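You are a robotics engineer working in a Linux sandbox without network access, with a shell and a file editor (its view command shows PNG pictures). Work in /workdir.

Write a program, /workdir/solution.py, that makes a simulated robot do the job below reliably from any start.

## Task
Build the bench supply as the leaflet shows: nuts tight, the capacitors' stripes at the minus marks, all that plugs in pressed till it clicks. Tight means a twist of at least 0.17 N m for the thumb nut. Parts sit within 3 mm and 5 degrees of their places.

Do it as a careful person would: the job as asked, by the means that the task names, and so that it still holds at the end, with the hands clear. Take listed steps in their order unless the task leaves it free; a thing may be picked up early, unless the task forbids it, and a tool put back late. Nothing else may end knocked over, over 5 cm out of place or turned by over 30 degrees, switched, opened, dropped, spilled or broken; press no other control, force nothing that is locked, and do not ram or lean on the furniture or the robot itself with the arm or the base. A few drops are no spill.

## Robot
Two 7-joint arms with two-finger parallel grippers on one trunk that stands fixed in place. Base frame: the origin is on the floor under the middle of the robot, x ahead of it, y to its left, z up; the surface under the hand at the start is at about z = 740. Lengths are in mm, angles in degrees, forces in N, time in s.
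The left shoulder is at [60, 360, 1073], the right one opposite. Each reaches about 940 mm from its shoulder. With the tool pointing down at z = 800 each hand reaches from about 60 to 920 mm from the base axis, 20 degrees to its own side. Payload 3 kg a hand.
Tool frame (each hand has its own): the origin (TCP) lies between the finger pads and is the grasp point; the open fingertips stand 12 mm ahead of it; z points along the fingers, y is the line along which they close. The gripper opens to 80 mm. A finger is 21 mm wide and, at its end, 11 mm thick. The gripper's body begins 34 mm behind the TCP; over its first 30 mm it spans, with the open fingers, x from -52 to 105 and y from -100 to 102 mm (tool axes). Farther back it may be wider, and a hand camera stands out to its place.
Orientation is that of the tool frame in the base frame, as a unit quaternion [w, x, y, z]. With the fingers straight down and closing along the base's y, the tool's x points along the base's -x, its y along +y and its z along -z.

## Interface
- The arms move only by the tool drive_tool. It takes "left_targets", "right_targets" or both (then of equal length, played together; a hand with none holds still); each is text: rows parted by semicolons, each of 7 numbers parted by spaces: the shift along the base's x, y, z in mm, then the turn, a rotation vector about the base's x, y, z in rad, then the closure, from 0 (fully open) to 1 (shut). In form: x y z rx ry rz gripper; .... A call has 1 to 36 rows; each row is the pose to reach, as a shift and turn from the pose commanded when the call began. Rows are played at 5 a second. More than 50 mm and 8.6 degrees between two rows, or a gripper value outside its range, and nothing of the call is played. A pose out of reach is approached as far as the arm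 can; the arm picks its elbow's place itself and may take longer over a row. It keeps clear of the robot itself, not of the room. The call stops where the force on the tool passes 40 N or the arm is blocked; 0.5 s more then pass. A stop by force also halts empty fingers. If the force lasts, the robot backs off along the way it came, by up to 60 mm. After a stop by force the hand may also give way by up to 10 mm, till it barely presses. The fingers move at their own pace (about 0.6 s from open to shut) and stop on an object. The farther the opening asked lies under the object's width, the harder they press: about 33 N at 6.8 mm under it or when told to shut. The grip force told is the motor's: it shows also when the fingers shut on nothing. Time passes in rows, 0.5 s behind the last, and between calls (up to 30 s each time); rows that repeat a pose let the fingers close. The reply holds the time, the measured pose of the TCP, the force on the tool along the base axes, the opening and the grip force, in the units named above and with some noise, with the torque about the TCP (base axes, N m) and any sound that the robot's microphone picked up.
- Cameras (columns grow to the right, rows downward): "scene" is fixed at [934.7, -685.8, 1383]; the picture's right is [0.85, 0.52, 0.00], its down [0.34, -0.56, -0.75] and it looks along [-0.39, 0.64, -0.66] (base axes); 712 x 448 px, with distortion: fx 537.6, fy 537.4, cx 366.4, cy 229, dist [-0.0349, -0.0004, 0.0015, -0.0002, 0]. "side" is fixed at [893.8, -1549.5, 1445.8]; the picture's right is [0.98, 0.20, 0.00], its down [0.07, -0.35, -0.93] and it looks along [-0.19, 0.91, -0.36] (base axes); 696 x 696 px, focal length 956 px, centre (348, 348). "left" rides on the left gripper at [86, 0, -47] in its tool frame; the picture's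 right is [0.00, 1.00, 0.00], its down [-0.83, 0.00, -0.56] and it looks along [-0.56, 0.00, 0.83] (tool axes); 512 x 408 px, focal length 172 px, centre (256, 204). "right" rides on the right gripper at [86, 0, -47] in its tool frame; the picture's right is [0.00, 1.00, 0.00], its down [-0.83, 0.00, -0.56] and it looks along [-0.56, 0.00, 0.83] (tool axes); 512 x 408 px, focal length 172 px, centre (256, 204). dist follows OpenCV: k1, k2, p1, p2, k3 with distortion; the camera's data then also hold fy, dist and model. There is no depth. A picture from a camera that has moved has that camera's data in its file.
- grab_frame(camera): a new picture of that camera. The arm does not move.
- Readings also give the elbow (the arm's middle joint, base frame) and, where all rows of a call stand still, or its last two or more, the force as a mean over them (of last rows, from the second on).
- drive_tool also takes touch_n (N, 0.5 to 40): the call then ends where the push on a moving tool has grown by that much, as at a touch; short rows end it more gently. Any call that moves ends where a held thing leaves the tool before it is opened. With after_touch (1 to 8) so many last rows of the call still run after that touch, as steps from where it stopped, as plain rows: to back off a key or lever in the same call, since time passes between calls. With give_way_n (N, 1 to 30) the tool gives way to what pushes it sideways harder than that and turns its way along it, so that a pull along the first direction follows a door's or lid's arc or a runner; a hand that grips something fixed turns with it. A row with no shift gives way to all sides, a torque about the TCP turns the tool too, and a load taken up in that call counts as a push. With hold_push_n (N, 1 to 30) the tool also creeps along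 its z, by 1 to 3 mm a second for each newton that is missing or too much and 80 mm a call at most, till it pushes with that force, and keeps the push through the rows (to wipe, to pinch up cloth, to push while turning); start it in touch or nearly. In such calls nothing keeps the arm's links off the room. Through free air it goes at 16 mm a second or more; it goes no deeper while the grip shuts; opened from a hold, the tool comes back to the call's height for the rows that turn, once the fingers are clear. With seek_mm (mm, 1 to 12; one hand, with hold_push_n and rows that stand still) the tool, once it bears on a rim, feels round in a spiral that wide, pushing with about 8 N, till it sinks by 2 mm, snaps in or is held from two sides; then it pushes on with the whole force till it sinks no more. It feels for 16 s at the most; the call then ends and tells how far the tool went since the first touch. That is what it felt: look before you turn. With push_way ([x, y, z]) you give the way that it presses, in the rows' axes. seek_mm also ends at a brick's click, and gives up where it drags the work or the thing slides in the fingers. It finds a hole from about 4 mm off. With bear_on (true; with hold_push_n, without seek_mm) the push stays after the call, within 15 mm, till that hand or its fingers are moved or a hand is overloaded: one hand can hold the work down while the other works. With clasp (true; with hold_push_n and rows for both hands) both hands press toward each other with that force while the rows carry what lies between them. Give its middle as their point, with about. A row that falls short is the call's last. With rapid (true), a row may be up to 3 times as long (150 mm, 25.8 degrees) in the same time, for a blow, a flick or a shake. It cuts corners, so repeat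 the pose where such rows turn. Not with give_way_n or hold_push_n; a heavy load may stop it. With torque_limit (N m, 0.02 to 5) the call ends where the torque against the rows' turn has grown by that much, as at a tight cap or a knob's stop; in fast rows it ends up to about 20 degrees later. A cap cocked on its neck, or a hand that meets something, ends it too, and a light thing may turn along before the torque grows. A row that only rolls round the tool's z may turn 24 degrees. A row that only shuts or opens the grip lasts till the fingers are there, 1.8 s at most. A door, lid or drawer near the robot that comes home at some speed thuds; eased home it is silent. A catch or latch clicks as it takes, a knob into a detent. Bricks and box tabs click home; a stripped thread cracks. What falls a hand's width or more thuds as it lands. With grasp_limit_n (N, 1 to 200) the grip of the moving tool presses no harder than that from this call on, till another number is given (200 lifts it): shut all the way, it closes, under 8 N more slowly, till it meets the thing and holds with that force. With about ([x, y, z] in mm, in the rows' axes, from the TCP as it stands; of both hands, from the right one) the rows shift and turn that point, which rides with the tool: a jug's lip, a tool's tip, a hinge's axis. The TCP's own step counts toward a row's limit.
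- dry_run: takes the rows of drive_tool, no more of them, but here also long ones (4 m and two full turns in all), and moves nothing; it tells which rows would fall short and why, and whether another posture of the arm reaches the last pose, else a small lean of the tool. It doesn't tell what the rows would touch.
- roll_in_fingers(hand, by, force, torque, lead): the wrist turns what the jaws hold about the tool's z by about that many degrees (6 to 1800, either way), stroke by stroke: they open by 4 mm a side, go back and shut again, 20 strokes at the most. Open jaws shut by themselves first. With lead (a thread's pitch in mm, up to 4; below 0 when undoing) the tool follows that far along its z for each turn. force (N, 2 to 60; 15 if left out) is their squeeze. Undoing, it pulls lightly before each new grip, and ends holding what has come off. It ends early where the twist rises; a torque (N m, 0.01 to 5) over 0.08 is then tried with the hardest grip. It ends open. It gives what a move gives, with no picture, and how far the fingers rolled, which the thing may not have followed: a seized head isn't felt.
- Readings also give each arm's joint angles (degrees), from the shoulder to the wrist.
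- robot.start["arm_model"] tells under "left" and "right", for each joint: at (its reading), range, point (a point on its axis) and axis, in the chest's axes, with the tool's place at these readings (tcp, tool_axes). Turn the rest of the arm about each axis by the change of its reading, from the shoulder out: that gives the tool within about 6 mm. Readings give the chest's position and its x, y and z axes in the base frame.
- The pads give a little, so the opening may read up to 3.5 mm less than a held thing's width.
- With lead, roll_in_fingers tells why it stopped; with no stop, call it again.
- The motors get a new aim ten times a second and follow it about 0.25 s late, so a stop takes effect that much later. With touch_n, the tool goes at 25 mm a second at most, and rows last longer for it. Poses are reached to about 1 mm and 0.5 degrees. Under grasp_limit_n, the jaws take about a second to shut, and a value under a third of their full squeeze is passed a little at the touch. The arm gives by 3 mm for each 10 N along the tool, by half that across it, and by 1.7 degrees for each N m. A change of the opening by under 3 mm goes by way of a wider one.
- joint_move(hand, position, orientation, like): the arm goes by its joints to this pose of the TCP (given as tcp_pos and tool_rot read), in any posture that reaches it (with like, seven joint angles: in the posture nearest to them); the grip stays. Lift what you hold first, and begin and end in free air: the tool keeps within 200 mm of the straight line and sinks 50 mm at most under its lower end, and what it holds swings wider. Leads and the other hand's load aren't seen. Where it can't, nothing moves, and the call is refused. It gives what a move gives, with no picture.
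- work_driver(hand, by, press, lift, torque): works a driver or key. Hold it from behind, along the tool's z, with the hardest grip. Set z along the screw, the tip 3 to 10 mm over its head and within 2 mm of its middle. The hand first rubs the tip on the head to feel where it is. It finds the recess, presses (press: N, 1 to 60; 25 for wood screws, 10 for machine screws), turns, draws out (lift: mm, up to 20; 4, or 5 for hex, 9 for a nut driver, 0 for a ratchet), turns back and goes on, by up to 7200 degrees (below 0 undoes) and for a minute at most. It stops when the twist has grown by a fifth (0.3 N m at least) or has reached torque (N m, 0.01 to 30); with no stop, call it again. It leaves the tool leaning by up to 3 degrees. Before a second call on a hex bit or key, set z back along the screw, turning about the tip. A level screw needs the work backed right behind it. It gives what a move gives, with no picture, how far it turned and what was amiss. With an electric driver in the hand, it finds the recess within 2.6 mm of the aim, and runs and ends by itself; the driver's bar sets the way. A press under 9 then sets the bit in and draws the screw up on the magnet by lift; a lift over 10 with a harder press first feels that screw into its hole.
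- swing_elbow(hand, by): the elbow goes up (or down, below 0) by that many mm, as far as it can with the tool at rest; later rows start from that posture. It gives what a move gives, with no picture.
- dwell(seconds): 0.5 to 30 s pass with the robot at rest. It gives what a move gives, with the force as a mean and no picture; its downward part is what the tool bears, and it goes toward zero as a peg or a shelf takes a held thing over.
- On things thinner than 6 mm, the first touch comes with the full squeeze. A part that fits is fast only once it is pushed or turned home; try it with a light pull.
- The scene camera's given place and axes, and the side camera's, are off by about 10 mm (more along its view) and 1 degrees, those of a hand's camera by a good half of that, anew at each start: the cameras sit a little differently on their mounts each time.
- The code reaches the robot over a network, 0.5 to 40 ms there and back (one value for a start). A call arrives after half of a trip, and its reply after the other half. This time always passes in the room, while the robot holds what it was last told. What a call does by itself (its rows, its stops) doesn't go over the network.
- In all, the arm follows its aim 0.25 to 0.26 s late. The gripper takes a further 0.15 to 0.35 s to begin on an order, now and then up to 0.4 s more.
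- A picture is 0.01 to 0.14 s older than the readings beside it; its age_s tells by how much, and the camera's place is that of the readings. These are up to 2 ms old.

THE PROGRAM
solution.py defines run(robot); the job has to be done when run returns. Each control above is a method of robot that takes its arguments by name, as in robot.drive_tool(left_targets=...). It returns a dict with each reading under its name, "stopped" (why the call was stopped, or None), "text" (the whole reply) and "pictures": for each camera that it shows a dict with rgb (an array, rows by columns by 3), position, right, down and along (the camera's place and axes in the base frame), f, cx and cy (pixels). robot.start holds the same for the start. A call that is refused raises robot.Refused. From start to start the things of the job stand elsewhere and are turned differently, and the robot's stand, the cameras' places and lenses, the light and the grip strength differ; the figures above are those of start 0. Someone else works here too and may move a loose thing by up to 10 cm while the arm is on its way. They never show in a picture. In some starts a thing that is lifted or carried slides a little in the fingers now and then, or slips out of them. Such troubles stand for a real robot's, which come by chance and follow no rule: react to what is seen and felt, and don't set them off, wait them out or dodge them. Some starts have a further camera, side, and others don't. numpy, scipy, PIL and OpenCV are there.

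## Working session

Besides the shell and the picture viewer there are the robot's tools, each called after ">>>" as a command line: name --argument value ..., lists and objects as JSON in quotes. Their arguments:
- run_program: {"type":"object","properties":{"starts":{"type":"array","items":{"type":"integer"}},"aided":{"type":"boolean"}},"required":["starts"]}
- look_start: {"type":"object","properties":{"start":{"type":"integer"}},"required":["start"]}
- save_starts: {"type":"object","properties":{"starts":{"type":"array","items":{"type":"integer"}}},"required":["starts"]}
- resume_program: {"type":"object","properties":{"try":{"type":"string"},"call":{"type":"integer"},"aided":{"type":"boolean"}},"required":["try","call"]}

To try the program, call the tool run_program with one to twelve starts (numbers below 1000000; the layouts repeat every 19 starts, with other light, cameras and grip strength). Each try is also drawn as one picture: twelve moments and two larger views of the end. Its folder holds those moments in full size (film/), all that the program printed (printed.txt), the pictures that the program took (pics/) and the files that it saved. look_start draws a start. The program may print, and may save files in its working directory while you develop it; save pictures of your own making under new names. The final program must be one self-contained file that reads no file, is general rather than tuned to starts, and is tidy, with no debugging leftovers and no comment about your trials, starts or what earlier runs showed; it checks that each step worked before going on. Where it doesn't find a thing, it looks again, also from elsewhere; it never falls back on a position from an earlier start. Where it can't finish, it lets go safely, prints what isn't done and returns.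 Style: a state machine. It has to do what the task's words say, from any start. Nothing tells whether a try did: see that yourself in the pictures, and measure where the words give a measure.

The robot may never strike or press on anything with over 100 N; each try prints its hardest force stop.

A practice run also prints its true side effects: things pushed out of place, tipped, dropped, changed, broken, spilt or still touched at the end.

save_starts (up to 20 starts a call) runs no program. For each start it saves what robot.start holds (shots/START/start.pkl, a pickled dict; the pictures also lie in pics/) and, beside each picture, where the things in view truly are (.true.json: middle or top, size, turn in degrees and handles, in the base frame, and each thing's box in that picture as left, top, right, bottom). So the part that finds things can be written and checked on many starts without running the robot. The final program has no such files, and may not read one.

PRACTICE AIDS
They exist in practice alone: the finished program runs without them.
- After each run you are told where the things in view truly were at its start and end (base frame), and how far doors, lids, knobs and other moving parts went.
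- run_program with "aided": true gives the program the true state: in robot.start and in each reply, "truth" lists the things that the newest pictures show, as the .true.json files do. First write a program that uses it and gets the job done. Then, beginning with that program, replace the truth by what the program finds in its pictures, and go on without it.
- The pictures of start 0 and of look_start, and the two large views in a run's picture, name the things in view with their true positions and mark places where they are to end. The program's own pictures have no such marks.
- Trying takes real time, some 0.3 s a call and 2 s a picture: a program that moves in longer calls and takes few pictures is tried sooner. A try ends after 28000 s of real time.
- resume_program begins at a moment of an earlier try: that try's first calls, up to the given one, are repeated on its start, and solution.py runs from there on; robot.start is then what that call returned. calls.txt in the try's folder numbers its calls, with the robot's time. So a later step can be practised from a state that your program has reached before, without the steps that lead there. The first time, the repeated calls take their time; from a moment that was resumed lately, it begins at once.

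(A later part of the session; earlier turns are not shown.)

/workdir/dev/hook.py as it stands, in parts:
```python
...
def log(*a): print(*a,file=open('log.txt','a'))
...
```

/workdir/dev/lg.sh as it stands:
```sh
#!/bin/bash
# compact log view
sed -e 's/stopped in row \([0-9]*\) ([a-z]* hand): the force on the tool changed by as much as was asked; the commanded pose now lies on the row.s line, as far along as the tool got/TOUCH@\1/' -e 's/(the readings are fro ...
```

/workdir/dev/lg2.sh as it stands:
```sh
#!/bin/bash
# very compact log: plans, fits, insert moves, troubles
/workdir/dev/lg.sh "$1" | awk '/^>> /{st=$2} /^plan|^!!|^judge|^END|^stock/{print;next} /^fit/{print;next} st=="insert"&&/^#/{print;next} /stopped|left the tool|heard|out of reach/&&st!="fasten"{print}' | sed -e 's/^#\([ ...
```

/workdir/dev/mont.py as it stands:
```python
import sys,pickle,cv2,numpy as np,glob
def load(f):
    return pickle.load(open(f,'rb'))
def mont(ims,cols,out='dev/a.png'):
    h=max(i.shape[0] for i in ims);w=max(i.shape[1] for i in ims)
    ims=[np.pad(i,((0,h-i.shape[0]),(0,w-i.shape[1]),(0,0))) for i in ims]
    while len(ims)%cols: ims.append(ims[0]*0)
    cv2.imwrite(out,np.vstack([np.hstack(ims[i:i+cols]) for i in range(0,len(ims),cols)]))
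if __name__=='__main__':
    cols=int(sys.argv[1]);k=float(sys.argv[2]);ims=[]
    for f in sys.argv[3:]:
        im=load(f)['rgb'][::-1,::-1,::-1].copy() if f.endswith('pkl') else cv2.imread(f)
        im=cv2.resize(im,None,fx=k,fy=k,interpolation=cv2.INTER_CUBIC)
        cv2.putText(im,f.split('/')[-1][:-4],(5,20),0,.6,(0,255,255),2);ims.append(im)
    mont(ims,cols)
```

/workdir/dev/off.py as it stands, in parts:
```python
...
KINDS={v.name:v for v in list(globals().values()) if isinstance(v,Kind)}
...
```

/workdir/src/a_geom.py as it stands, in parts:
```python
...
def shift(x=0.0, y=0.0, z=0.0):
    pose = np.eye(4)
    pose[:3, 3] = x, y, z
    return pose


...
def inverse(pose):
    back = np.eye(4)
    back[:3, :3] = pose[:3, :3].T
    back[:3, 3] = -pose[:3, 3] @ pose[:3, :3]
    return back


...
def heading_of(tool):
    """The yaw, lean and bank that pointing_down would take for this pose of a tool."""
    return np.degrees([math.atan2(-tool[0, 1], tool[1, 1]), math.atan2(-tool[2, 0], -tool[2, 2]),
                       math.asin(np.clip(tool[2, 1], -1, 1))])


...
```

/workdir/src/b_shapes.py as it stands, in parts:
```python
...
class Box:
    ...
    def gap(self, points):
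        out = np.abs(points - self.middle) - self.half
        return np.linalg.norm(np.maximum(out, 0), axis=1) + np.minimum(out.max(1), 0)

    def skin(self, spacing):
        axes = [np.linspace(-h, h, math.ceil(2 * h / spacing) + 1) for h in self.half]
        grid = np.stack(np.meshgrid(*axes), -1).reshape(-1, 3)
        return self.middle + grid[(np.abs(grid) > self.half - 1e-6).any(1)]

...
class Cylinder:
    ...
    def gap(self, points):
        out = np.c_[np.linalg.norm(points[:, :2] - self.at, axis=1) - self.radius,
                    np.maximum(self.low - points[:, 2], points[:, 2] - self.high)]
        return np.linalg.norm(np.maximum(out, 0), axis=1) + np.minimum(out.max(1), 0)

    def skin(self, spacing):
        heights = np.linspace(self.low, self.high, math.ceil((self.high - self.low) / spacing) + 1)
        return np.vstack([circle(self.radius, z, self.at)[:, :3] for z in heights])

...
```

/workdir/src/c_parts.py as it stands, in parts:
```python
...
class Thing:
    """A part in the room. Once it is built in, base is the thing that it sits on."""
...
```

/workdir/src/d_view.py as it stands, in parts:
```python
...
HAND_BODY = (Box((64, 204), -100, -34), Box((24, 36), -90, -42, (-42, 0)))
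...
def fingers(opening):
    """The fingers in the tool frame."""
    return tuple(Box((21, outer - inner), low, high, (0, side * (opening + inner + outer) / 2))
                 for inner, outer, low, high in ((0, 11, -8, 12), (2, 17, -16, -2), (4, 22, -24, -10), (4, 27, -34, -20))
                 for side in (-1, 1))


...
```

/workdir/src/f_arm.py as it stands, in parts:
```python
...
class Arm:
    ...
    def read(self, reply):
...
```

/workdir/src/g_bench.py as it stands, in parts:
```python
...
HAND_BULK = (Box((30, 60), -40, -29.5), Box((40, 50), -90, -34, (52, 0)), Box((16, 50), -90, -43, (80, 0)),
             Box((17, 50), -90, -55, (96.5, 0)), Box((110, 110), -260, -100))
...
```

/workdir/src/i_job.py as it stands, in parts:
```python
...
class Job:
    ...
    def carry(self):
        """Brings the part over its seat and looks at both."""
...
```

>>> run_program --starts '[0,7,1,3,5,8,9,12]'

```text
start 0: the program ran to its end; ended at 289 s after 100 calls; force stops 0; side effects: none; picture: runs/025_start0/film.png
truly, at the start (base frame, mm): supply chassis middle [610.0, -46.0, 774.0], turned -40.0 degrees; ring transformer middle [381.0, 87.0, 755.0], turned -45.0 degrees; clamp disc middle [424.0, 28.0, 746.0], turned -45.0 degrees; board spacer middle [454.0, 171.0, 747.0], turned -76.0 degrees; board spacer middle [534.0, 127.0, 747.0], turned -34.0 degrees; regulator board middle [576.0, 187.0, 757.0], turned -45.0 degrees; cooling fan middle [872.0, -286.0, 760.0], turned -34.0 degrees; thumb nut middle [405.0, 182.0, 748.0], turned -55.0 degrees; thumb nut middle [431.0, 132.0, 748.0], turned -25.0 degrees; thumb nut middle [492.0, 86.0, 748.0], turned -31.0 degrees; smoothing capacitor middle [732.0, -286.0, 765.0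], turned -45.0 degrees; smoothing capacitor middle [770.0, -325.0, 765.0], turned -45.0 degrees; square rectifier middle [694.0, -248.0, 755.0], turned -45.0 degrees; cube relay middle [750.0, -192.0, 780.0], turned -45.0 degrees; fuse carrier middle [786.0, -228.0, 765.0], turned -45.0 degrees; heat sink middle [824.0, -265.0, 791.0], turned -45.0 degrees
truly, at the end (base frame, mm): supply chassis middle [610.0, -46.0, 774.0], turned -40.0 degrees; ring transformer middle [381.0, 87.0, 755.0], turned -45.0 degrees; clamp disc middle [424.0, 28.0, 746.0], turned -45.0 degrees; board spacer middle [454.0, 171.0, 747.0], turned -76.0 degrees; board spacer middle [534.0, 127.0, 747.0], turned -34.0 degrees; regulator board middle [576.0, 187.0, 757.0], turned -45.0 degrees; cooling fan middle [872.0, -286.0, 760.0], turned -34.0 degrees; thumb nut middle [405.0, 182.0, 748.0], turned -55.0 degrees; thumb nut middle [431.0, 132.0, 748.0], turned -25.0 degrees; thumb nut middle [492.0, 86.0, 748.0], turned -31.0 degrees; smoothing capacitor middle [732.0, -286.0, 765.0], turned -45.0 degrees; smoothing capacitor middle [770.0, -325.0, 765.0], turned -45.0 degrees; square rectifier middle [694.0, -248.0, 755.0], turned -45.0 degrees; cube relay middle [750.0, -192.0, 780.0], turned -45.0 degrees; fuse carrier middle [786.0, -228.0, 765.0], turned -45.0 degrees; heat sink middle [824.0, -265.0, 791.0], turned -45.0 degrees
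choose: there is no way to take the fan
choose: there is no way to take the fan
choose: there is no way to take the fan
choose: there is no way to take the fan
choose: there is no way to take the fan
choose: there is no way to take the fan
choose: there is no way to take the fan
choose: there is no way to take the fan
choose: there is no way to take the fan
choose: there is no way to take the fan
choose: there is no way to take the fan
choose: there is no way to take the fan
choose: there is no way to take the fan
not done: step 7, the fan that slides into its place
not done: step 8, the panel that is pressed in till it clicks
not done: step 9, the meter that is let go just short of its seat and pushed home
not done: step 10, the red knob that is let go just short of its seat and pushed home
not done: step 10, the blue knob that is let go just short of its seat and pushed home

start 7: the program ran to its end; ended at 634 s after 281 calls; force stops 0; side effects: none; picture: runs/025_start7/film.png
truly, at the start (base frame, mm): supply chassis middle [580.0, -76.0, 774.0], turned -48.0 degrees; ring transformer middle [352.0, 93.0, 755.0], turned -53.0 degrees; clamp disc middle [436.0, 49.0, 746.0], turned -39.0 degrees; board spacer middle [457.0, 230.0, 747.0], turned -37.0 degrees; board spacer middle [474.0, 164.0, 747.0], turned -15.0 degrees; regulator board middle [576.0, 187.0, 757.0], turned -45.0 degrees; cooling fan middle [909.0, -125.0, 760.0], turned -30.0 degrees; thumb nut middle [411.0, 142.0, 748.0], turned -45.0 degrees; thumb nut middle [555.0, 119.0, 748.0], turned -35.0 degrees; thumb nut middle [480.0, 103.0, 748.0], turned -62.0 degrees; smoothing capacitor middle [732.0, -286.0, 765.0], turned -45.0 degrees; smoothing capacitor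 middle [770.0, -325.0, 765.0], turned -45.0 degrees; square rectifier middle [694.0, -248.0, 755.0], turned -45.0 degrees; cube relay middle [750.0, -192.0, 780.0], turned -45.0 degrees; fuse carrier middle [786.0, -228.0, 765.0], turned -45.0 degrees; heat sink middle [824.0, -265.0, 791.0], turned -45.0 degrees
truly, at the end (base frame, mm): supply chassis middle [580.0, -76.0, 774.0], turned -48.0 degrees; ring transformer middle [352.0, 93.0, 755.0], turned -53.0 degrees; clamp disc middle [436.0, 49.0, 746.0], turned -39.0 degrees; board spacer middle [457.0, 230.0, 747.0], turned -37.0 degrees; board spacer middle [474.0, 164.0, 747.0], turned -15.0 degrees; regulator board middle [576.0, 187.0, 757.0], turned -45.0 degrees; cooling fan middle [642.0, -77.0, 769.0], turned -47.0 degrees; thumb nut middle [411.0, 142.0, 748.0], turned -45.0 degrees; thumb nut middle [555.0, 119.0, 748.0], turned -35.0 degrees; thumb nut middle [480.0, 103.0, 748.0], turned -62.0 degrees; smoothing capacitor middle [732.0, -286.0, 765.0], turned -45.0 degrees; smoothing capacitor middle [770.0, -325.0, 765.0], turned -45.0 degrees; square rectifier middle [694.0, -248.0, 755.0], turned -45.0 degrees; cube relay middle [750.0, -192.0, 780.0], turned -45.0 degrees; fuse carrier middle [786.0, -228.0, 765.0], turned -45.0 degrees; heat sink middle [823.0, -266.0, 791.0], turned -47.0 degrees
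choose: there is no way to take the fan
choose: there is no way to take the fan
pick: something is in the way to the blue knob
choose: there is no way to take the blue knob
pick: something is in the way to the blue knob
choose: there is no way to take the blue knob
pick: something is in the way to the blue knob
choose: there is no way to take the blue knob
pick: something is in the way to the blue knob
choose: there is no way to take the blue knob
pick: something is in the way to the blue knob
choose: there is no way to take the blue knob
pick: something is in the way to the blue knob
choose: there is no way to take the blue knob
pick: something is in the way to the blue knob
not done: step 10, the blue knob that is let go just short of its seat and pushed home

start 1: the program ran to its end; ended at 299 s after 100 calls; force stops 0; side effects: none; picture: runs/025_start1/film.png
truly, at the start (base frame, mm): supply chassis middle [598.0, -62.0, 774.0], turned -41.0 degrees; ring transformer middle [364.0, 108.0, 755.0], turned -37.0 degrees; clamp disc middle [427.0, 25.0, 746.0], turned -43.0 degrees; board spacer middle [538.0, 110.0, 747.0], turned -71.0 degrees; board spacer middle [482.0, 188.0, 747.0], turned -8.0 degrees; regulator board middle [576.0, 187.0, 757.0], turned -45.0 degrees; cooling fan middle [901.0, -216.0, 760.0], turned -39.0 degrees; thumb nut middle [408.0, 182.0, 748.0], turned -34.0 degrees; thumb nut middle [443.0, 91.0, 748.0], turned -37.0 degrees; thumb nut middle [488.0, 68.0, 748.0], turned -52.0 degrees; smoothing capacitor middle [732.0, -286.0, 765.0], turned -45.0 degrees; smoothing capacitor middle [770.0, -325.0, 765.0], turned -45.0 degrees; square rectifier middle [694.0, -248.0, 755.0], turned -45.0 degrees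; cube relay middle [750.0, -192.0, 780.0], turned -45.0 degrees; fuse carrier middle [786.0, -228.0, 765.0], turned -45.0 degrees; heat sink middle [824.0, -265.0, 791.0], turned -45.0 degrees
truly, at the end (base frame, mm): supply chassis middle [598.0, -62.0, 774.0], turned -41.0 degrees; ring transformer middle [364.0, 108.0, 755.0], turned -37.0 degrees; clamp disc middle [427.0, 25.0, 746.0], turned -43.0 degrees; board spacer middle [538.0, 110.0, 747.0], turned -71.0 degrees; board spacer middle [482.0, 188.0, 747.0], turned -8.0 degrees; regulator board middle [576.0, 187.0, 757.0], turned -45.0 degrees; cooling fan middle [901.0, -216.0, 760.0], turned -39.0 degrees; thumb nut middle [408.0, 182.0, 748.0], turned -34.0 degrees; thumb nut middle [443.0, 91.0, 748.0], turned -37.0 degrees; thumb nut middle [488.0, 68.0, 748.0], turned -52.0 degrees; smoothing capacitor middle [732.0, -286.0, 765.0], turned -45.0 degrees; smoothing capacitor middle [770.0, -325.0, 765.0], turned -45.0 degrees; square rectifier middle [694.0, -248.0, 755.0], turned -45.0 degrees; cube relay middle [750.0, -192.0, 780.0], turned -45.0 degrees; fuse carrier middle [786.0, -228.0, 765.0], turned -45.0 degrees; heat sink middle [824.0, -265.0, 791.0], turned -45.0 degrees
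choose: there is no way to take the fan
choose: there is no way to take the fan
choose: there is no way to take the fan
choose: there is no way to take the fan
choose: there is no way to take the fan
choose: there is no way to take the fan
choose: there is no way to take the fan
choose: there is no way to take the fan
choose: there is no way to take the fan
choose: there is no way to take the fan
choose: there is no way to take the fan
choose: there is no way to take the fan
choose: there is no way to take the fan
not done: step 7, the fan that slides into its place
not done: step 8, the panel that is pressed in till it clicks
not done: step 9, the meter that is let go just short of its seat and pushed home
not done: step 10, the red knob that is let go just short of its seat and pushed home
not done: step 10, the blue knob that is let go just short of its seat and pushed home

start 3: the program ran to its end; ended at 228 s after 142 calls; force stops 0; side effects: none; picture: runs/025_start3/film.png
truly, at the start (base frame, mm): supply chassis middle [579.0, -76.0, 774.0], turned -41.0 degrees; ring transformer middle [364.0, 109.0, 755.0], turned -41.0 degrees; clamp disc middle [391.0, 23.0, 746.0], turned -54.0 degrees; board spacer middle [463.0, 215.0, 747.0], turned -27.0 degrees; board spacer middle [524.0, 148.0, 747.0], turned -60.0 degrees; regulator board middle [576.0, 187.0, 757.0], turned -45.0 degrees; cooling fan middle [806.0, -100.0, 760.0], turned -44.0 degrees; thumb nut middle [408.0, 184.0, 748.0], turned -41.0 degrees; thumb nut middle [457.0, 122.0, 748.0], turned -65.0 degrees; thumb nut middle [451.0, 67.0, 748.0], turned -43.0 degrees; smoothing capacitor middle [732.0, -286.0, 765.0], turned -45.0 degrees; smoothing capacitor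 middle [770.0, -325.0, 765.0], turned -45.0 degrees; square rectifier middle [694.0, -248.0, 755.0], turned -45.0 degrees; cube relay middle [750.0, -192.0, 780.0], turned -45.0 degrees; fuse carrier middle [786.0, -228.0, 765.0], turned -45.0 degrees; heat sink middle [824.0, -265.0, 791.0], turned -45.0 degrees
truly, at the end (base frame, mm): supply chassis middle [579.0, -76.0, 774.0], turned -41.0 degrees; ring transformer middle [364.0, 109.0, 755.0], turned -41.0 degrees; clamp disc middle [391.0, 23.0, 746.0], turned -54.0 degrees; board spacer middle [463.0, 215.0, 747.0], turned -27.0 degrees; board spacer middle [524.0, 148.0, 747.0], turned -60.0 degrees; regulator board middle [576.0, 187.0, 757.0], turned -45.0 degrees; cooling fan middle [640.0, -71.0, 769.0], turned -42.0 degrees; thumb nut middle [408.0, 184.0, 748.0], turned -41.0 degrees; thumb nut middle [457.0, 122.0, 748.0], turned -65.0 degrees; thumb nut middle [451.0, 67.0, 748.0], turned -43.0 degrees; smoothing capacitor middle [732.0, -286.0, 765.0], turned -45.0 degrees; smoothing capacitor middle [770.0, -325.0, 765.0], turned -45.0 degrees; square rectifier middle [694.0, -248.0, 755.0], turned -45.0 degrees; cube relay middle [750.0, -192.0, 780.0], turned -45.0 degrees; fuse carrier middle [786.0, -228.0, 765.0], turned -45.0 degrees; heat sink middle [824.0, -265.0, 791.0], turned -45.0 degrees
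pick: the blue knob is no longer where it was

start 5: the program ran to its end; ended at 298 s after 100 calls; force stops 0; side effects: none; picture: runs/025_start5/film.png
truly, at the start (base frame, mm): supply chassis middle [612.0, -66.0, 774.0], turned -56.0 degrees; ring transformer middle [357.0, 89.0, 755.0], turned -49.0 degrees; clamp disc middle [414.0, 22.0, 746.0], turned -41.0 degrees; board spacer middle [484.0, 204.0, 747.0], turned -6.0 degrees; board spacer middle [497.0, 131.0, 747.0], turned -34.0 degrees; regulator board middle [576.0, 187.0, 757.0], turned -45.0 degrees; cooling fan middle [897.0, -212.0, 760.0], turned -23.0 degrees; thumb nut middle [417.0, 149.0, 748.0], turned -45.0 degrees; thumb nut middle [528.0, 107.0, 748.0], turned -59.0 degrees; thumb nut middle [458.0, 92.0, 748.0], turned -32.0 degrees; smoothing capacitor middle [732.0, -286.0, 765.0], turned -45.0 degrees; smoothing capacitor middle [770.0, -325.0, 765.0], turned -45.0 degrees; square rectifier middle [694.0, -248.0, 755.0], turned -45.0 degrees; cube relay middle [750.0, -192.0, 780.0], turned -45.0 degrees; fuse carrier middle [786.0, -228.0, 765.0], turned -45.0 degrees; heat sink middle [824.0, -265.0, 791.0], turned -45.0 degrees
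truly, at the end (base frame, mm): supply chassis middle [612.0, -66.0, 774.0], turned -56.0 degrees; ring transformer middle [357.0, 89.0, 755.0], turned -49.0 degrees; clamp disc middle [414.0, 22.0, 746.0], turned -41.0 degrees; board spacer middle [484.0, 204.0, 747.0], turned -6.0 degrees; board spacer middle [497.0, 131.0, 747.0], turned -34.0 degrees; regulator board middle [576.0, 187.0, 757.0], turned -45.0 degrees; cooling fan middle [897.0, -212.0, 760.0], turned -23.0 degrees; thumb nut middle [417.0, 149.0, 748.0], turned -45.0 degrees; thumb nut middle [528.0, 107.0, 748.0], turned -59.0 degrees; thumb nut middle [458.0, 92.0, 748.0], turned -32.0 degrees; smoothing capacitor middle [732.0, -286.0, 765.0], turned -45.0 degrees; smoothing capacitor middle [770.0, -325.0, 765.0], turned -45.0 degrees; square rectifier middle [694.0, -248.0, 755.0], turned -45.0 degrees; cube relay middle [750.0, -192.0, 780.0], turned -45.0 degrees; fuse carrier middle [786.0, -228.0, 765.0], turned -45.0 degrees; heat sink middle [824.0, -265.0, 791.0], turned -45.0 degrees
choose: there is no way to take the fan
choose: there is no way to take the fan
choose: there is no way to take the fan
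choose: there is no way to take the fan
choose: there is no way to take the fan
choose: there is no way to take the fan
choose: there is no way to take the fan
choose: there is no way to take the fan
choose: there is no way to take the fan
choose: there is no way to take the fan
choose: there is no way to take the fan
choose: there is no way to take the fan
choose: there is no way to take the fan
not done: step 7, the fan that slides into its place
not done: step 8, the panel that is pressed in till it clicks
not done: step 9, the meter that is let go just short of its seat and pushed home
not done: step 10, the red knob that is let go just short of its seat and pushed home
not done: step 10, the blue knob that is let go just short of its seat and pushed home

start 8: the program ran to its end; ended at 219 s after 100 calls; force stops 0; side effects: none; picture: runs/025_start8/film.png
truly, at the start (base frame, mm): supply chassis middle [591.0, -61.0, 774.0], turned -50.0 degrees; ring transformer middle [368.0, 101.0, 755.0], turned -47.0 degrees; clamp disc middle [410.0, 26.0, 746.0], turned -49.0 degrees; board spacer middle [531.0, 125.0, 747.0], turned -72.0 degrees; board spacer middle [465.0, 178.0, 747.0], turned -22.0 degrees; regulator board middle [576.0, 187.0, 757.0], turned -45.0 degrees; cooling fan middle [931.0, -197.0, 760.0], turned -27.0 degrees; thumb nut middle [390.0, 169.0, 748.0], turned -36.0 degrees; thumb nut middle [426.0, 141.0, 748.0], turned -47.0 degrees; thumb nut middle [462.0, 97.0, 748.0], turned -53.0 degrees; smoothing capacitor middle [732.0, -286.0, 765.0], turned -45.0 degrees; smoothing capacitor middle [770.0, -325.0, 765.0], turned -45.0 degrees; square rectifier middle [694.0, -248.0, 755.0], turned -45.0 degrees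; cube relay middle [750.0, -192.0, 780.0], turned -45.0 degrees; fuse carrier middle [786.0, -228.0, 765.0], turned -45.0 degrees; heat sink middle [824.0, -265.0, 791.0], turned -45.0 degrees
truly, at the end (base frame, mm): supply chassis middle [591.0, -61.0, 774.0], turned -50.0 degrees; ring transformer middle [368.0, 101.0, 755.0], turned -47.0 degrees; clamp disc middle [410.0, 26.0, 746.0], turned -49.0 degrees; board spacer middle [531.0, 125.0, 747.0], turned -72.0 degrees; board spacer middle [465.0, 178.0, 747.0], turned -22.0 degrees; regulator board middle [576.0, 187.0, 757.0], turned -45.0 degrees; cooling fan middle [931.0, -197.0, 760.0], turned -27.0 degrees; thumb nut middle [390.0, 169.0, 748.0], turned -36.0 degrees; thumb nut middle [426.0, 141.0, 748.0], turned -47.0 degrees; thumb nut middle [462.0, 97.0, 748.0], turned -53.0 degrees; smoothing capacitor middle [732.0, -286.0, 765.0], turned -45.0 degrees; smoothing capacitor middle [770.0, -325.0, 765.0], turned -45.0 degrees; square rectifier middle [694.0, -248.0, 755.0], turned -45.0 degrees; cube relay middle [750.0, -192.0, 780.0], turned -45.0 degrees; fuse carrier middle [786.0, -228.0, 765.0], turned -45.0 degrees; heat sink middle [824.0, -265.0, 791.0], turned -45.0 degrees
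choose: there is no way to take the fan
choose: there is no way to take the fan
choose: there is no way to take the fan
choose: there is no way to take the fan
choose: there is no way to take the fan
choose: there is no way to take the fan
choose: there is no way to take the fan
choose: there is no way to take the fan
choose: there is no way to take the fan
choose: there is no way to take the fan
choose: there is no way to take the fan
choose: there is no way to take the fan
choose: there is no way to take the fan
not done: step 7, the fan that slides into its place
not done: step 8, the panel that is pressed in till it clicks
not done: step 9, the meter that is let go just short of its seat and pushed home
not done: step 10, the red knob that is let go just short of its seat and pushed home
not done: step 10, the blue knob that is let go just short of its seat and pushed home

start 9: the program ran to its end; ended at 270 s after 100 calls; force stops 0; side effects: none; picture: runs/025_start9/film.png
truly, at the start (base frame, mm): supply chassis middle [581.0, -73.0, 774.0], turned -50.0 degrees; ring transformer middle [357.0, 88.0, 755.0], turned -40.0 degrees; clamp disc middle [429.0, 32.0, 746.0], turned -52.0 degrees; board spacer middle [554.0, 138.0, 747.0], turned -41.0 degrees; board spacer middle [489.0, 156.0, 747.0], turned -16.0 degrees; regulator board middle [576.0, 187.0, 757.0], turned -45.0 degrees; cooling fan middle [890.0, -266.0, 760.0], turned -20.0 degrees; thumb nut middle [406.0, 152.0, 748.0], turned -49.0 degrees; thumb nut middle [442.0, 99.0, 748.0], turned -56.0 degrees; thumb nut middle [504.0, 96.0, 748.0], turned -41.0 degrees; smoothing capacitor middle [732.0, -286.0, 765.0], turned -45.0 degrees; smoothing capacitor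 middle [770.0, -325.0, 765.0], turned -45.0 degrees; square rectifier middle [694.0, -248.0, 755.0], turned -45.0 degrees; cube relay middle [750.0, -192.0, 780.0], turned -45.0 degrees; fuse carrier middle [786.0, -228.0, 765.0], turned -45.0 degrees; heat sink middle [824.0, -265.0, 791.0], turned -45.0 degrees
truly, at the end (base frame, mm): supply chassis middle [581.0, -73.0, 774.0], turned -50.0 degrees; ring transformer middle [357.0, 88.0, 755.0], turned -40.0 degrees; clamp disc middle [429.0, 32.0, 746.0], turned -52.0 degrees; board spacer middle [554.0, 138.0, 747.0], turned -41.0 degrees; board spacer middle [489.0, 156.0, 747.0], turned -16.0 degrees; regulator board middle [576.0, 187.0, 757.0], turned -45.0 degrees; cooling fan middle [890.0, -266.0, 760.0], turned -20.0 degrees; thumb nut middle [406.0, 152.0, 748.0], turned -49.0 degrees; thumb nut middle [442.0, 99.0, 748.0], turned -56.0 degrees; thumb nut middle [504.0, 96.0, 748.0], turned -41.0 degrees; smoothing capacitor middle [732.0, -286.0, 765.0], turned -45.0 degrees; smoothing capacitor middle [770.0, -325.0, 765.0], turned -45.0 degrees; square rectifier middle [694.0, -248.0, 755.0], turned -45.0 degrees; cube relay middle [750.0, -192.0, 780.0], turned -45.0 degrees; fuse carrier middle [786.0, -228.0, 765.0], turned -45.0 degrees; heat sink middle [824.0, -265.0, 791.0], turned -45.0 degrees
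choose: there is no way to take the fan
choose: there is no way to take the fan
choose: there is no way to take the fan
choose: there is no way to take the fan
choose: there is no way to take the fan
choose: there is no way to take the fan
choose: there is no way to take the fan
choose: there is no way to take the fan
choose: there is no way to take the fan
choose: there is no way to take the fan
choose: there is no way to take the fan
choose: there is no way to take the fan
choose: there is no way to take the fan
not done: step 7, the fan that slides into its place
not done: step 8, the panel that is pressed in till it clicks
not done: step 9, the meter that is let go just short of its seat and pushed home
not done: step 10, the red knob that is let go just short of its seat and pushed home
not done: step 10, the blue knob that is let go just short of its seat and pushed home

start 12: the program ran to its end; ended at 208 s after 131 calls; force stops 0; side effects: none; picture: runs/025_start12/film.png
truly, at the start (base frame, mm): supply chassis middle [600.0, -52.0, 774.0], turned -48.0 degrees; ring transformer middle [366.0, 99.0, 755.0], turned -58.0 degrees; clamp disc middle [405.0, 32.0, 746.0], turned -39.0 degrees; board spacer middle [464.0, 223.0, 747.0], turned -55.0 degrees; board spacer middle [528.0, 122.0, 747.0], turned -75.0 degrees; regulator board middle [576.0, 187.0, 757.0], turned -45.0 degrees; cooling fan middle [927.0, -207.0, 760.0], turned -66.0 degrees; thumb nut middle [414.0, 185.0, 748.0], turned -48.0 degrees; thumb nut middle [453.0, 139.0, 748.0], turned -61.0 degrees; thumb nut middle [480.0, 95.0, 748.0], turned -44.0 degrees; smoothing capacitor middle [732.0, -286.0, 765.0], turned -45.0 degrees; smoothing capacitor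 middle [770.0, -325.0, 765.0], turned -45.0 degrees; square rectifier middle [694.0, -248.0, 755.0], turned -45.0 degrees; cube relay middle [750.0, -192.0, 780.0], turned -45.0 degrees; fuse carrier middle [786.0, -228.0, 765.0], turned -45.0 degrees; heat sink middle [824.0, -265.0, 791.0], turned -45.0 degrees
truly, at the end (base frame, mm): supply chassis middle [600.0, -52.0, 774.0], turned -48.0 degrees; ring transformer middle [366.0, 99.0, 755.0], turned -58.0 degrees; clamp disc middle [405.0, 32.0, 746.0], turned -39.0 degrees; board spacer middle [464.0, 223.0, 747.0], turned -55.0 degrees; board spacer middle [528.0, 122.0, 747.0], turned -75.0 degrees; regulator board middle [576.0, 187.0, 757.0], turned -45.0 degrees; cooling fan middle [662.0, -53.0, 769.0], turned -48.0 degrees; thumb nut middle [414.0, 185.0, 748.0], turned -48.0 degrees; thumb nut middle [453.0, 139.0, 748.0], turned -61.0 degrees; thumb nut middle [480.0, 95.0, 748.0], turned -44.0 degrees; smoothing capacitor middle [732.0, -286.0, 765.0], turned -45.0 degrees; smoothing capacitor middle [770.0, -325.0, 765.0], turned -45.0 degrees; square rectifier middle [694.0, -248.0, 755.0], turned -45.0 degrees; cube relay middle [750.0, -192.0, 780.0], turned -45.0 degrees; fuse carrier middle [786.0, -228.0, 765.0], turned -45.0 degrees; heat sink middle [824.0, -265.0, 791.0], turned -45.0 degrees
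choose: there is no way to take the fan
```

```bash
cd /workdir; for s in 3 12 7; do echo == $s; dev/lg2.sh runs/025_start$s/log.txt 190 | awk '/plan panel/{p=1} p' | grep -v '^slid\|^hold\|^base\|{t4} F[^T]*$' | cut -c1-170 | head -32; done;  dev/lg.sh runs/025_start12/log.txt | grep -B6 'TROUBLE' | cut -c1-220
```

```text
== 3
plan panel PLUG right score 0.95 ease 1.00/1.00 w 56 skew 0 z 48 lean 0->0 bank 0 yaw 143->48 open 68/68 cost 0.00 [729.8 9.4 0.0 | yaw 53.1 tilt 0.0] cpu 0
judge pick panel [0. -0.8 0. ] 0.3 0.81
#32 {t4} F[-0.6, 1.7, -0.8] op 55.1 heard: snap / TOUCH@8 err [0.1 -0.8 -0.1] [-0.1 -0.5 0.1]
plan meter CLIP right score 0.58 ease 0.94/0.92 w 37 skew 0 z 37 lean 24->24 bank 0 yaw -31->-41 open 49/45 cost 0.29 [847.0 -152.9 0.0 | yaw -30.7 tilt 0.0] cpu 0
judge pick meter [-0.6 0.3 0. ] -0.6 0.82
#53 {t4} F[0.3, -0.9, 1.0] op 0.0 heard: snap / TOUCH@8
plan red knob CLIP right score 0.68 ease 0.87/1.00 w 20 skew 0 z 18 lean 24->24 bank 0 yaw 49->49 open 32/32 cost 0.14 [838.8 -58.8 0.0 | yaw -41.4 tilt 0.0] cpu 2
judge pick red knob [-0. 0. 0.] 0.0 0.75
#72 {t4} F[0.4, 0.3, -0.5] op 0.1 heard: snap / TOUCH@8
plan blue knob CLIP right score 0.07 ease 0.51/1.00 w 20 skew 0 z 24 lean -38->-38 bank 0 yaw 199->79 open 32/32 cost 0.33 [897.0 -108.6 0.0 | yaw -41.4 tilt 0.0] cpu 1
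judge pick blue knob [0. 0. 0.] 0.0 0.00
!! TROUBLE pick Trouble(the blue knob is no longer where it was)
judge anyhow blue knob [w011, w012, w013, w014] [897. -109. 740.] 90 [849.5 -51.4 2.8 | yaw 164.1 tilt 33.1] [853. -55. 750.] 0.82 cpu 8
judge anyhow blue knob [w015, w016, w017, w018] [853. -55. 750.] 30 [858.7 -51.9 1.1 | yaw -125.0 tilt 21.5] [856. -54. 749.] 0.64 cpu 8
judge located blue knob [858.7 -51.9 1.1 | yaw -125.0 tilt 21.5]
plan blue knob CLIP right score 0.65 ease 0.87/1.00 w 20 skew 0 z 22 lean 31->10 bank -2 yaw 45->29 open 32/32 cost 0.16 [858.7 -51.9 1.1 | yaw -125.0 tilt 21.5] cpu 3
#106 {t4} F[0.5, 0.7, 1.5] op 19.4 TOUCH@4 err [0.4 0.4 11.4] [-0.1 0.4 0.2]
#107 {t8} F[1.0, 0.4, 1.6] op 19.4 TOUCH@6 err [1. 1.5 10.8] [0.1 0. 0.2]
#108 {t15} F[0.4, -0.3, -0.4] op 19.4 err [-0.5 -0.9 13.9] [0. -0.1 0.2]
#109 {t15} F[0.0, 1.0, 1.0] op 19.4 err [0.6 -0.1 11.6] [0.1 -0. -0.3]
#110 {t4} F[-0.2, 0.1, 0.9] op 19.4 TOUCH@4 err [0.3 -0.1 11.7] [0.1 -0. -0.3]
#111 {t8} F[0.2, -0.3, 1.2] op 19.4 TOUCH@6 err [0.7 0.8 11.3] [0.1 -0. -0.3]
#112 {p10, seek_mm: 4} F[-0.3, -0.6, 2.0] op 19.3  [1.7, 0.5, -11.5] /  it sank and bears again, or is held from two sides err [1.2 2.3 -0.6] [-0.5 0. -0.2]
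#118 {t4} F[0.1, 0.3, 1.1] op 0.1 heard: snap / TOUCH@8
END 0 []
== 12
plan panel PLUG right score 0.78 ease 1.00/1.00 w 43 skew 0 z 60 lean 17->17 bank 0 yaw 52->-48 open 55/55 cost 0.15 [708.7 40.1 0.0 | yaw 52.2 tilt 0.0] cpu 0
judge pick panel [-0.4 -0.4 0. ] 0.0 0.66
#41 {t4} F[-0.1, 1.1, -1.9] op 41.5 heard: snap / TOUCH@7 err [-0.7 -0.2 0.3] [0. 0.3 0.1]
plan meter CLIP right score 0.65 ease 0.71/1.00 w 43 skew 0 z 30 lean 0->0 bank 0 yaw 62->42 open 55/55 cost 0.00 [806.0 -123.0 0.0 | yaw -28.3 tilt 0.0] cpu 0
judge pick meter [0. -0.4 0. ] 0.2 0.85
#62 {t4} F[-1.2, -0.5, 0.3] op 0.0 heard: snap, pop / TOUCH@7
#68 {t4} F[-0.6, 0.6, -0.9] op 0.0 heard: snap / TOUCH@9
plan red knob CLIP right score 0.09 ease 0.30/1.00 w 20 skew 0 z 18 lean 17->17 bank 0 yaw -48->32 open 32/32 cost 0.10 [854.2 -178.2 0.0 | yaw -48.1 tilt 0.0] cpu 4
judge pick red knob [-0.9 -0.1 0. ] 0.0 0.68
#81 {t4} F[-3.1, 1.0, 0.0] op 19.5 TOUCH@6 err [0.2 -0.1 6.2] [0.1 0. -0. ]
#82 {t8} F[-0.4, 1.9, 2.6] op 19.5 err [0.2 -0.7 3.6] [0.1 -0.1 -0.1]
#88 {t4} F[-0.3, -0.7, -0.3] op 0.2 heard: snap / TOUCH@9
plan blue knob CLIP right score -0.37 ease 0.12/1.00 w 20 skew 0 z 24 lean -38->-38 bank 0 yaw 192->72 open 32/32 cost 0.33 [912.8 -126.5 0.0 | yaw -48.1 tilt 0.0] cpu 1
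judge pick blue knob [-0.6 0.5 0. ] 0.0 0.50
#101 {t4} F[0.1, 0.3, 1.0] op 19.3 TOUCH@4 err [0.6 0.1 8.8] [0.1 -0.3 0. ]
#102 {t8} F[-0.9, -0.4, -0.5] op 19.3 err [-0. -0.4 3.5] [0.1 -0.3 0. ]
#108 {t4} F[-0.8, 0.5, -0.1] op 0.2 heard: snap / TOUCH@8
END 0 []
== 7
plan panel PLUG right score 0.80 ease 1.00/1.00 w 43 skew 0 z 59 lean 10->10 bank 0 yaw 47->-48 open 55/55 cost 0.11 [750.8 19.6 0.0 | yaw 46.8 tilt 0.0] cpu 0
judge pick panel [0.5 -0. 0. ] -0.2 0.83
#70 {t4} F[0.2, -0.2, -1.5] op 41.4 TOUCH@4 err [1.1 0.2 7.2] [0. 0.1 -0.2]
#71 {t8} F[-0.3, 0.0, 0.2] op 41.4 heard: snap / TOUCH@9 err [0.2 -0.8 -0. ] [-0. 0.1 -0.1]
plan meter CLIP right score 0.88 ease 0.91/1.00 w 43 skew 0 z 30 lean 0->0 bank 0 yaw 25->42 open 55/55 cost 0.00 [799.9 -120.4 0.0 | yaw -64.8 tilt 0.0] cpu 0
judge pick meter [0.1 -0.3 0. ] 0.0 0.82
#92 {t4} F[0.1, -0.7, 1.1] op 0.2 heard: snap / TOUCH@7
plan red knob CLIP right score 0.74 ease 1.00/1.00 w 20 skew 0 z 19 lean -31->-31 bank 0 yaw 202->62 open 32/32 cost 0.19 [841.9 -48.1 0.0 | yaw -47.5 tilt 0.0] cpu 1
judge pick red knob [-0.2 0.7 0. ] 0.0 0.81
#105 {t4} F[0.0, -0.6, 0.4] op 18.9 TOUCH@4 err [0.5 -0.3 8.7] [-0.3 0.1 0.3]
#106 {t8} F[-0.3, 0.3, 0.4] op 18.9 TOUCH@5 err [0.6 -0.3 8.7] [-0.3 0.1 0.3]
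#107 {t15} F[0.0, -0.3, -0.9] op 18.9 err [0.7 0.4 13.7] [0.2 0. -0.2]
#108 {t15} F[0.3, -0.5, -0.2] op 18.9 err [-0.3 -0.1 12.2] [0.2 0. -0.2]
#109 {t4} F[-1.5, 0.2, 1.4] op 18.9 TOUCH@5 err [0.1 -0.3 8.9] [-0.2 0. 0.4]
#110 {t8} F[-1.0, 0.1, 1.1] op 18.9 TOUCH@6 err [-0.1 -0.8 8.4] [-0.2 0. 0.4]
#111 {p10, seek_mm: 4} F[1.0, 0.1, 0.5] op 18.9  [-0.7, -0.2, -8.8] / heard: snap /  it sank and bears again, or is held from two sides err [-0.3 -1.4 -0.9] [-0.2 -0.7 0.
plan blue knob CLIP right score 0.06 ease 0.28/1.00 w 20 skew 0 z 18 lean -17->-17 bank 0 yaw 212->192 open 32/32 cost 0.10 [877.4 -182.9 0.0 | yaw -47.5 tilt 0.0] cpu 5
judge pick blue knob [-0.2 0.4 0. ] 0.0 0.84
!! TROUBLE pick Trouble(something is in the way to the blue knob)
judge anyhow blue knob [w023, w024, w025, w026] [878. -182. 740.] 90 [878.0 -183.1 -1.3 | yaw -95.7 tilt 0.6] [878. -183. 747.] 0.73 cpu 8
judge located blue knob [878.1 -183.0 0.0 | yaw -95.7 tilt 0.0]
!! TROUBLE choose Trouble(there is no way to take the blue knob)
judge anyhow blue knob [w027, w028, w029, w030] [878. -183. 740.] 90 [878.0 -182.8 -1.5 | yaw 176.2 tilt 0.6] [878. -183. 747.] 0.71 cpu 8
judge located blue knob [878.1 -182.8 0.0 | yaw 176.2 tilt 0.0]
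plan blue knob CLIP right score 0.24 ease 0.42/1.00 w 20 skew 0 z 18 lean -17->-17 bank 0 yaw 206->202 open 32/32 cost 0.10 [878.1 -182.8 0.0 | yaw 176.2 tilt 0.0] cpu 4
!! TROUBLE pick Trouble(something is in the way to the blue knob)
judge anyhow blue knob [w031, w032, w033, w034] [878. -183. 740.] 90 [878.5 -183.3 -0.9 | yaw -36.4 tilt 7.5] [877. -183. 748.] 0.75 cpu 8
judge located blue knob [877.4 -183.0 0.0 | yaw -36.4 tilt 0.0]
!! TROUBLE choose Trouble(there is no way to take the blue knob)
judge anyhow blue knob [w035, w036, w037, w038] [877. -183. 740.] 90 [878.2 -183.3 -0.5 | yaw -161.7 tilt 7.3] [877. -183. 748.] 0.81 cpu 7
judge located blue knob [877.1 -183.1 0.0 | yaw -161.7 tilt 0.0]
plan blue knob CLIP right score 0.27 ease 0.44/1.00 w 20 skew 0 z 18 lean -17->-17 bank 0 yaw 208->202 open 32/32 cost 0.10 [877.1 -183.1 0.0 | yaw -161.7 tilt 0.0] cpu 4
>> choose fan
#3 t=6 l n=4 [0.5, -1.7, -1.2] -> 350.7 399.9 309.3 F[-0.2, 0.5, -0.4] op 79.7 g 0 
#3 dry_run {} right hand would fall short: row 4, 5, 6, 7, 8 (row 4: the arm is stretched; short by 109.0 mm and 191.0 degrees; another posture of the arm reaches the last pose)
#3 dry_run {} right hand would fall short: row 4, 5, 6, 7, 8 (row 4: the arm is stretched; short by 109.0 mm and 191.0 degrees; another posture of the arm reaches the last pose)
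#3 dry_run {} right hand would fall short: row 4, 5, 6, 7, 8, 9 (row 4: the arm is stretched; short by 109.0 mm and 191.0 degrees; another posture of the arm reaches the last pose)
#3 dry_run {} right hand would fall short: row 4, 5, 6, 7, 8, 9 (row 4: the arm is stretched; short by 109.0 mm and 191.0 degrees; another posture of the arm reaches the last pose)
!! TROUBLE choose Trouble(there is no way to take the fan)
```

```bash
cd /workdir && dev/lg.sh runs/025_start7/log.txt | grep -B4 'TROUBLE pick' | cut -c1-170 | head -18; cat > dev/t2.py <<'E'
exec(open('/workdir/dev/off.py').read())
exec(open('/workdir/dev/trace.py').read().split('def plan_text')[0])
class J: pass
S=pickle.load(open(sorted(glob.glob('runs/025_start7/st_*.pkl'))[-1],'rb'))
T=[Thing(KINDS[n],p) for n,p,_ in S['things']]
L=[l for l in open('runs/025_start7/log.txt').read().split('\n') if re.match(r'\s+#\d+ t=',l)];Jn=open('runs/025_start7/joints.txt').read().strip().split('\n')
for l,j in zip(L,Jn):
    if 'touch_n\': 5' in l and 'stopped' in l:
        p,q,ja,el=[np.array(eval(x)) for x in re.findall(r'\[.*?\]',j)];P=shift(*p);P[:3,:3]=Rotation.from_quat([*q[1:],q[0]]).as_matrix()
        res=[]
        for t in T:
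            pts=carry(inverse(P),t.skin())
            for i,s in enumerate(HAND_BODY+HAND_BULK+fingers(32)):
                g=s.gap(pts);res.append((round(g.min(),1),t.kind.name,i,pts[g.argmin()].round().tolist()))
        print(l[:12],p-[0,0,740],heading_of(P).round(),sorted(res)[:3])
E
OMP_NUM_THREADS=1 python3 dev/t2.py | sed 's/np.float64//g'
```

```text
#115 t=243 r n=24 [237.5, -25.8, -51.2] -> 878.4 -184.1 61.6 F[-0.4, -0.2, 0.5] op 32.0 g 0 
judge pick blue knob [-0.2 0.4 0. ] 0.0 0.84
#117 t=245 r n=8 [-0.9, 1.6, -40.1] {touch_n: 5} -> 878.4 -182.0 39.2 F[-0.3, -0.6, 1.1] op 32.0 g 0 TOUCH@6
#118 t=247 r n=5 [-0.9, -0.5, -17.7] {touch_n: 5} -> 878.7 -181.3 37.5 F[0.4, 0.4, 1.8] op 32.0 g 0 TOUCH@4
!! TROUBLE pick Trouble(something is in the way to the blue knob)
--
>> pick blue knob
#138 t=301 r n=6 [44.5, 15.1, -35.1] -> 875.9 -184.3 62.9 F[0.1, -0.3, 1.0] op 32.5 g 0 
#139 t=303 r n=8 [2.2, 1.5, -41.4] {touch_n: 5} -> 876.4 -181.9 45.9 F[1.6, 0.7, 0.2] op 32.5 g 0 TOUCH@5
#140 t=304 r n=6 [1.7, -0.9, -24.4] {touch_n: 5} -> 877.9 -182.8 45.1 F[-0.2, 0.5, 1.4] op 32.5 g 0 TOUCH@3
!! TROUBLE pick Trouble(something is in the way to the blue knob)
--
>> pick blue knob
#160 t=360 r n=6 [45.6, 16.8, -34.1] -> 876.6 -184.1 60.8 F[-0.2, 0.4, -0.2] op 31.5 g 0 
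#161 t=361 r n=7 [0.5, 1.0, -39.3] {touch_n: 5} -> 877.8 -182.5 43.4 F[0.3, 0.0, 0.1] op 31.5 g 0 TOUCH@5
#162 t=362 r n=5 [-0.7, -0.6, -21.9] {touch_n: 5} -> 878.9 -182.1 42.1 F[1.0, -0.5, 0.1] op 31.5 g 0 TOUCH@3
!! TROUBLE pick Trouble(something is in the way to the blue knob)
--
   #117 t=24 [ 878.4 -182.    39.2] [-148.  -17.    0.] [((3.7), 'heat sink', 1, [-56.0, 21.0, -56.0]), ((10.5), 'blue knob', 8, [-10.0, 10.0, 21.0]), ((10.6), 'blue knob', 7, [-11.0, -9.0, 20.0])]
   #118 t=24 [ 878.7 -181.3   37.5] [-147.  -17.    0.] [((4.0), 'heat sink', 1, [-56.0, 22.0, -58.0]), ((8.9), 'blue knob', 8, [-10.0, 10.0, 19.0]), ((9.5), 'blue knob', 7, [-10.0, -9.0, 19.0])]
   #139 t=30 [ 876.4 -181.9   45.9] [-154.  -17.    0.] [((11.7), 'heat sink', 1, [-54.0, 30.0, -45.0]), ((12.1), 'heat sink', 0, [-44.0, 58.0, -45.0]), ((16.1), 'blue knob', 8, [-11.0, 11.0, 27.0])]
   #140 t=30 [ 877.9 -182.8   45.1] [-154.  -17.    0.] [((10.3), 'heat sink', 1, [-54.0, 28.0, -49.0]), ((12.8), 'heat sink', 0, [-45.0, 57.0, -46.0]), ((15.5), 'blue knob', 7, [-11.0, -10.0, 26.0])]
   #161 t=36 [ 877.8 -182.5   43.4] [-152.  -17.    0.] [((8.0), 'heat sink', 1, [-55.0, 26.0, -51.0]), ((14.1), 'blue knob', 8, [-12.0, 10.0, 24.0]), ((14.3), 'blue knob', 7, [-13.0, -9.0, 24.0])]
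   #162 t=36 [ 878.9 -182.1   42.1] [-152.  -17.    0.] [((8.1), 'heat sink', 1, [-55.0, 26.0, -53.0]), ((12.8), 'blue knob', 7, [-11.0, -10.0, 23.0]), ((13.0), 'blue knob', 8, [-13.0, 9.0, 23.0])]
   #183 t=42 [ 878.5 -183.1   38.9] [-148.  -17.    0.] [((2.8), 'heat sink', 1, [-55.0, 21.0, -56.0]), ((9.9), 'blue knob', 7, [-11.0, -10.0, 20.0]), ((10.9), 'blue knob', 8, [-10.0, 9.0, 20.0])]
   #184 t=42 [ 878.9 -183.5   38.2] [-148.  -17.    0.] [((2.1), 'heat sink', 1, [-55.0, 20.0, -57.0]), ((9.0), 'blue knob', 7, [-11.0, -11.0, 19.0]), ((10.8), 'blue knob', 8, [-9.0, 8.0, 20.0])]
   #205 t=48 [ 877.3 -183.8   43.8] [-152.  -17.    0.] [((7.3), 'heat sink', 1, [-54.0, 25.0, -50.0]), ((13.5), 'heat sink', 0, [-45.0, 54.0, -48.0]), ((14.2), 'blue knob', 7, [-12.0, -10.0, 25.0])]
   #206 t=49 [ 876.8 -183.4   43.6] [-151.  -17.    0.] [((7.3), 'heat sink', 1, [-54.0, 25.0, -51.0]), ((13.7), 'heat sink', 0, [-46.0, 54.0, -48.0]), ((14.4), 'blue knob', 7, [-11.0, -9.0, 25.0])]
   #227 t=55 [ 877.5 -184.4   47.2] [-156.  -17.    0.] [((10.8), 'heat sink', 0, [-43.0, 57.0, -44.0]), ((10.9), 'heat sink', 1, [-54.0, 29.0, -43.0]), ((17.1), 'blue knob', 7, [-13.0, -10.0, 28.0])]
   #228 t=55 [ 878.2 -184.5   46.5] [-156.  -17.    0.] [((10.8), 'heat sink', 1, [-54.0, 29.0, -44.0]), ((11.1), 'heat sink', 0, [-43.0, 57.0, -44.0]), ((16.2), 'blue knob', 7, [-14.0, -11.0, 27.0])]
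   #249 t=62 [ 878.  -182.    44.2] [-152.  -17.    0.] [((9.4), 'heat sink', 1, [-55.0, 27.0, -50.0]), ((14.2), 'heat sink', 0, [-46.0, 56.0, -48.0]), ((14.6), 'blue knob', 8, [-12.0, 10.0, 25.0])]
   #250 t=62 [ 878.8 -183.4   43.8] [-152.  -17.    0.] [((7.7), 'heat sink', 1, [-55.0, 26.0, -51.0]), ((13.9), 'blue knob', 7, [-11.0, -11.0, 25.0]), ((14.0), 'heat sink', 0, [-46.0, 54.0, -48.0])]
```

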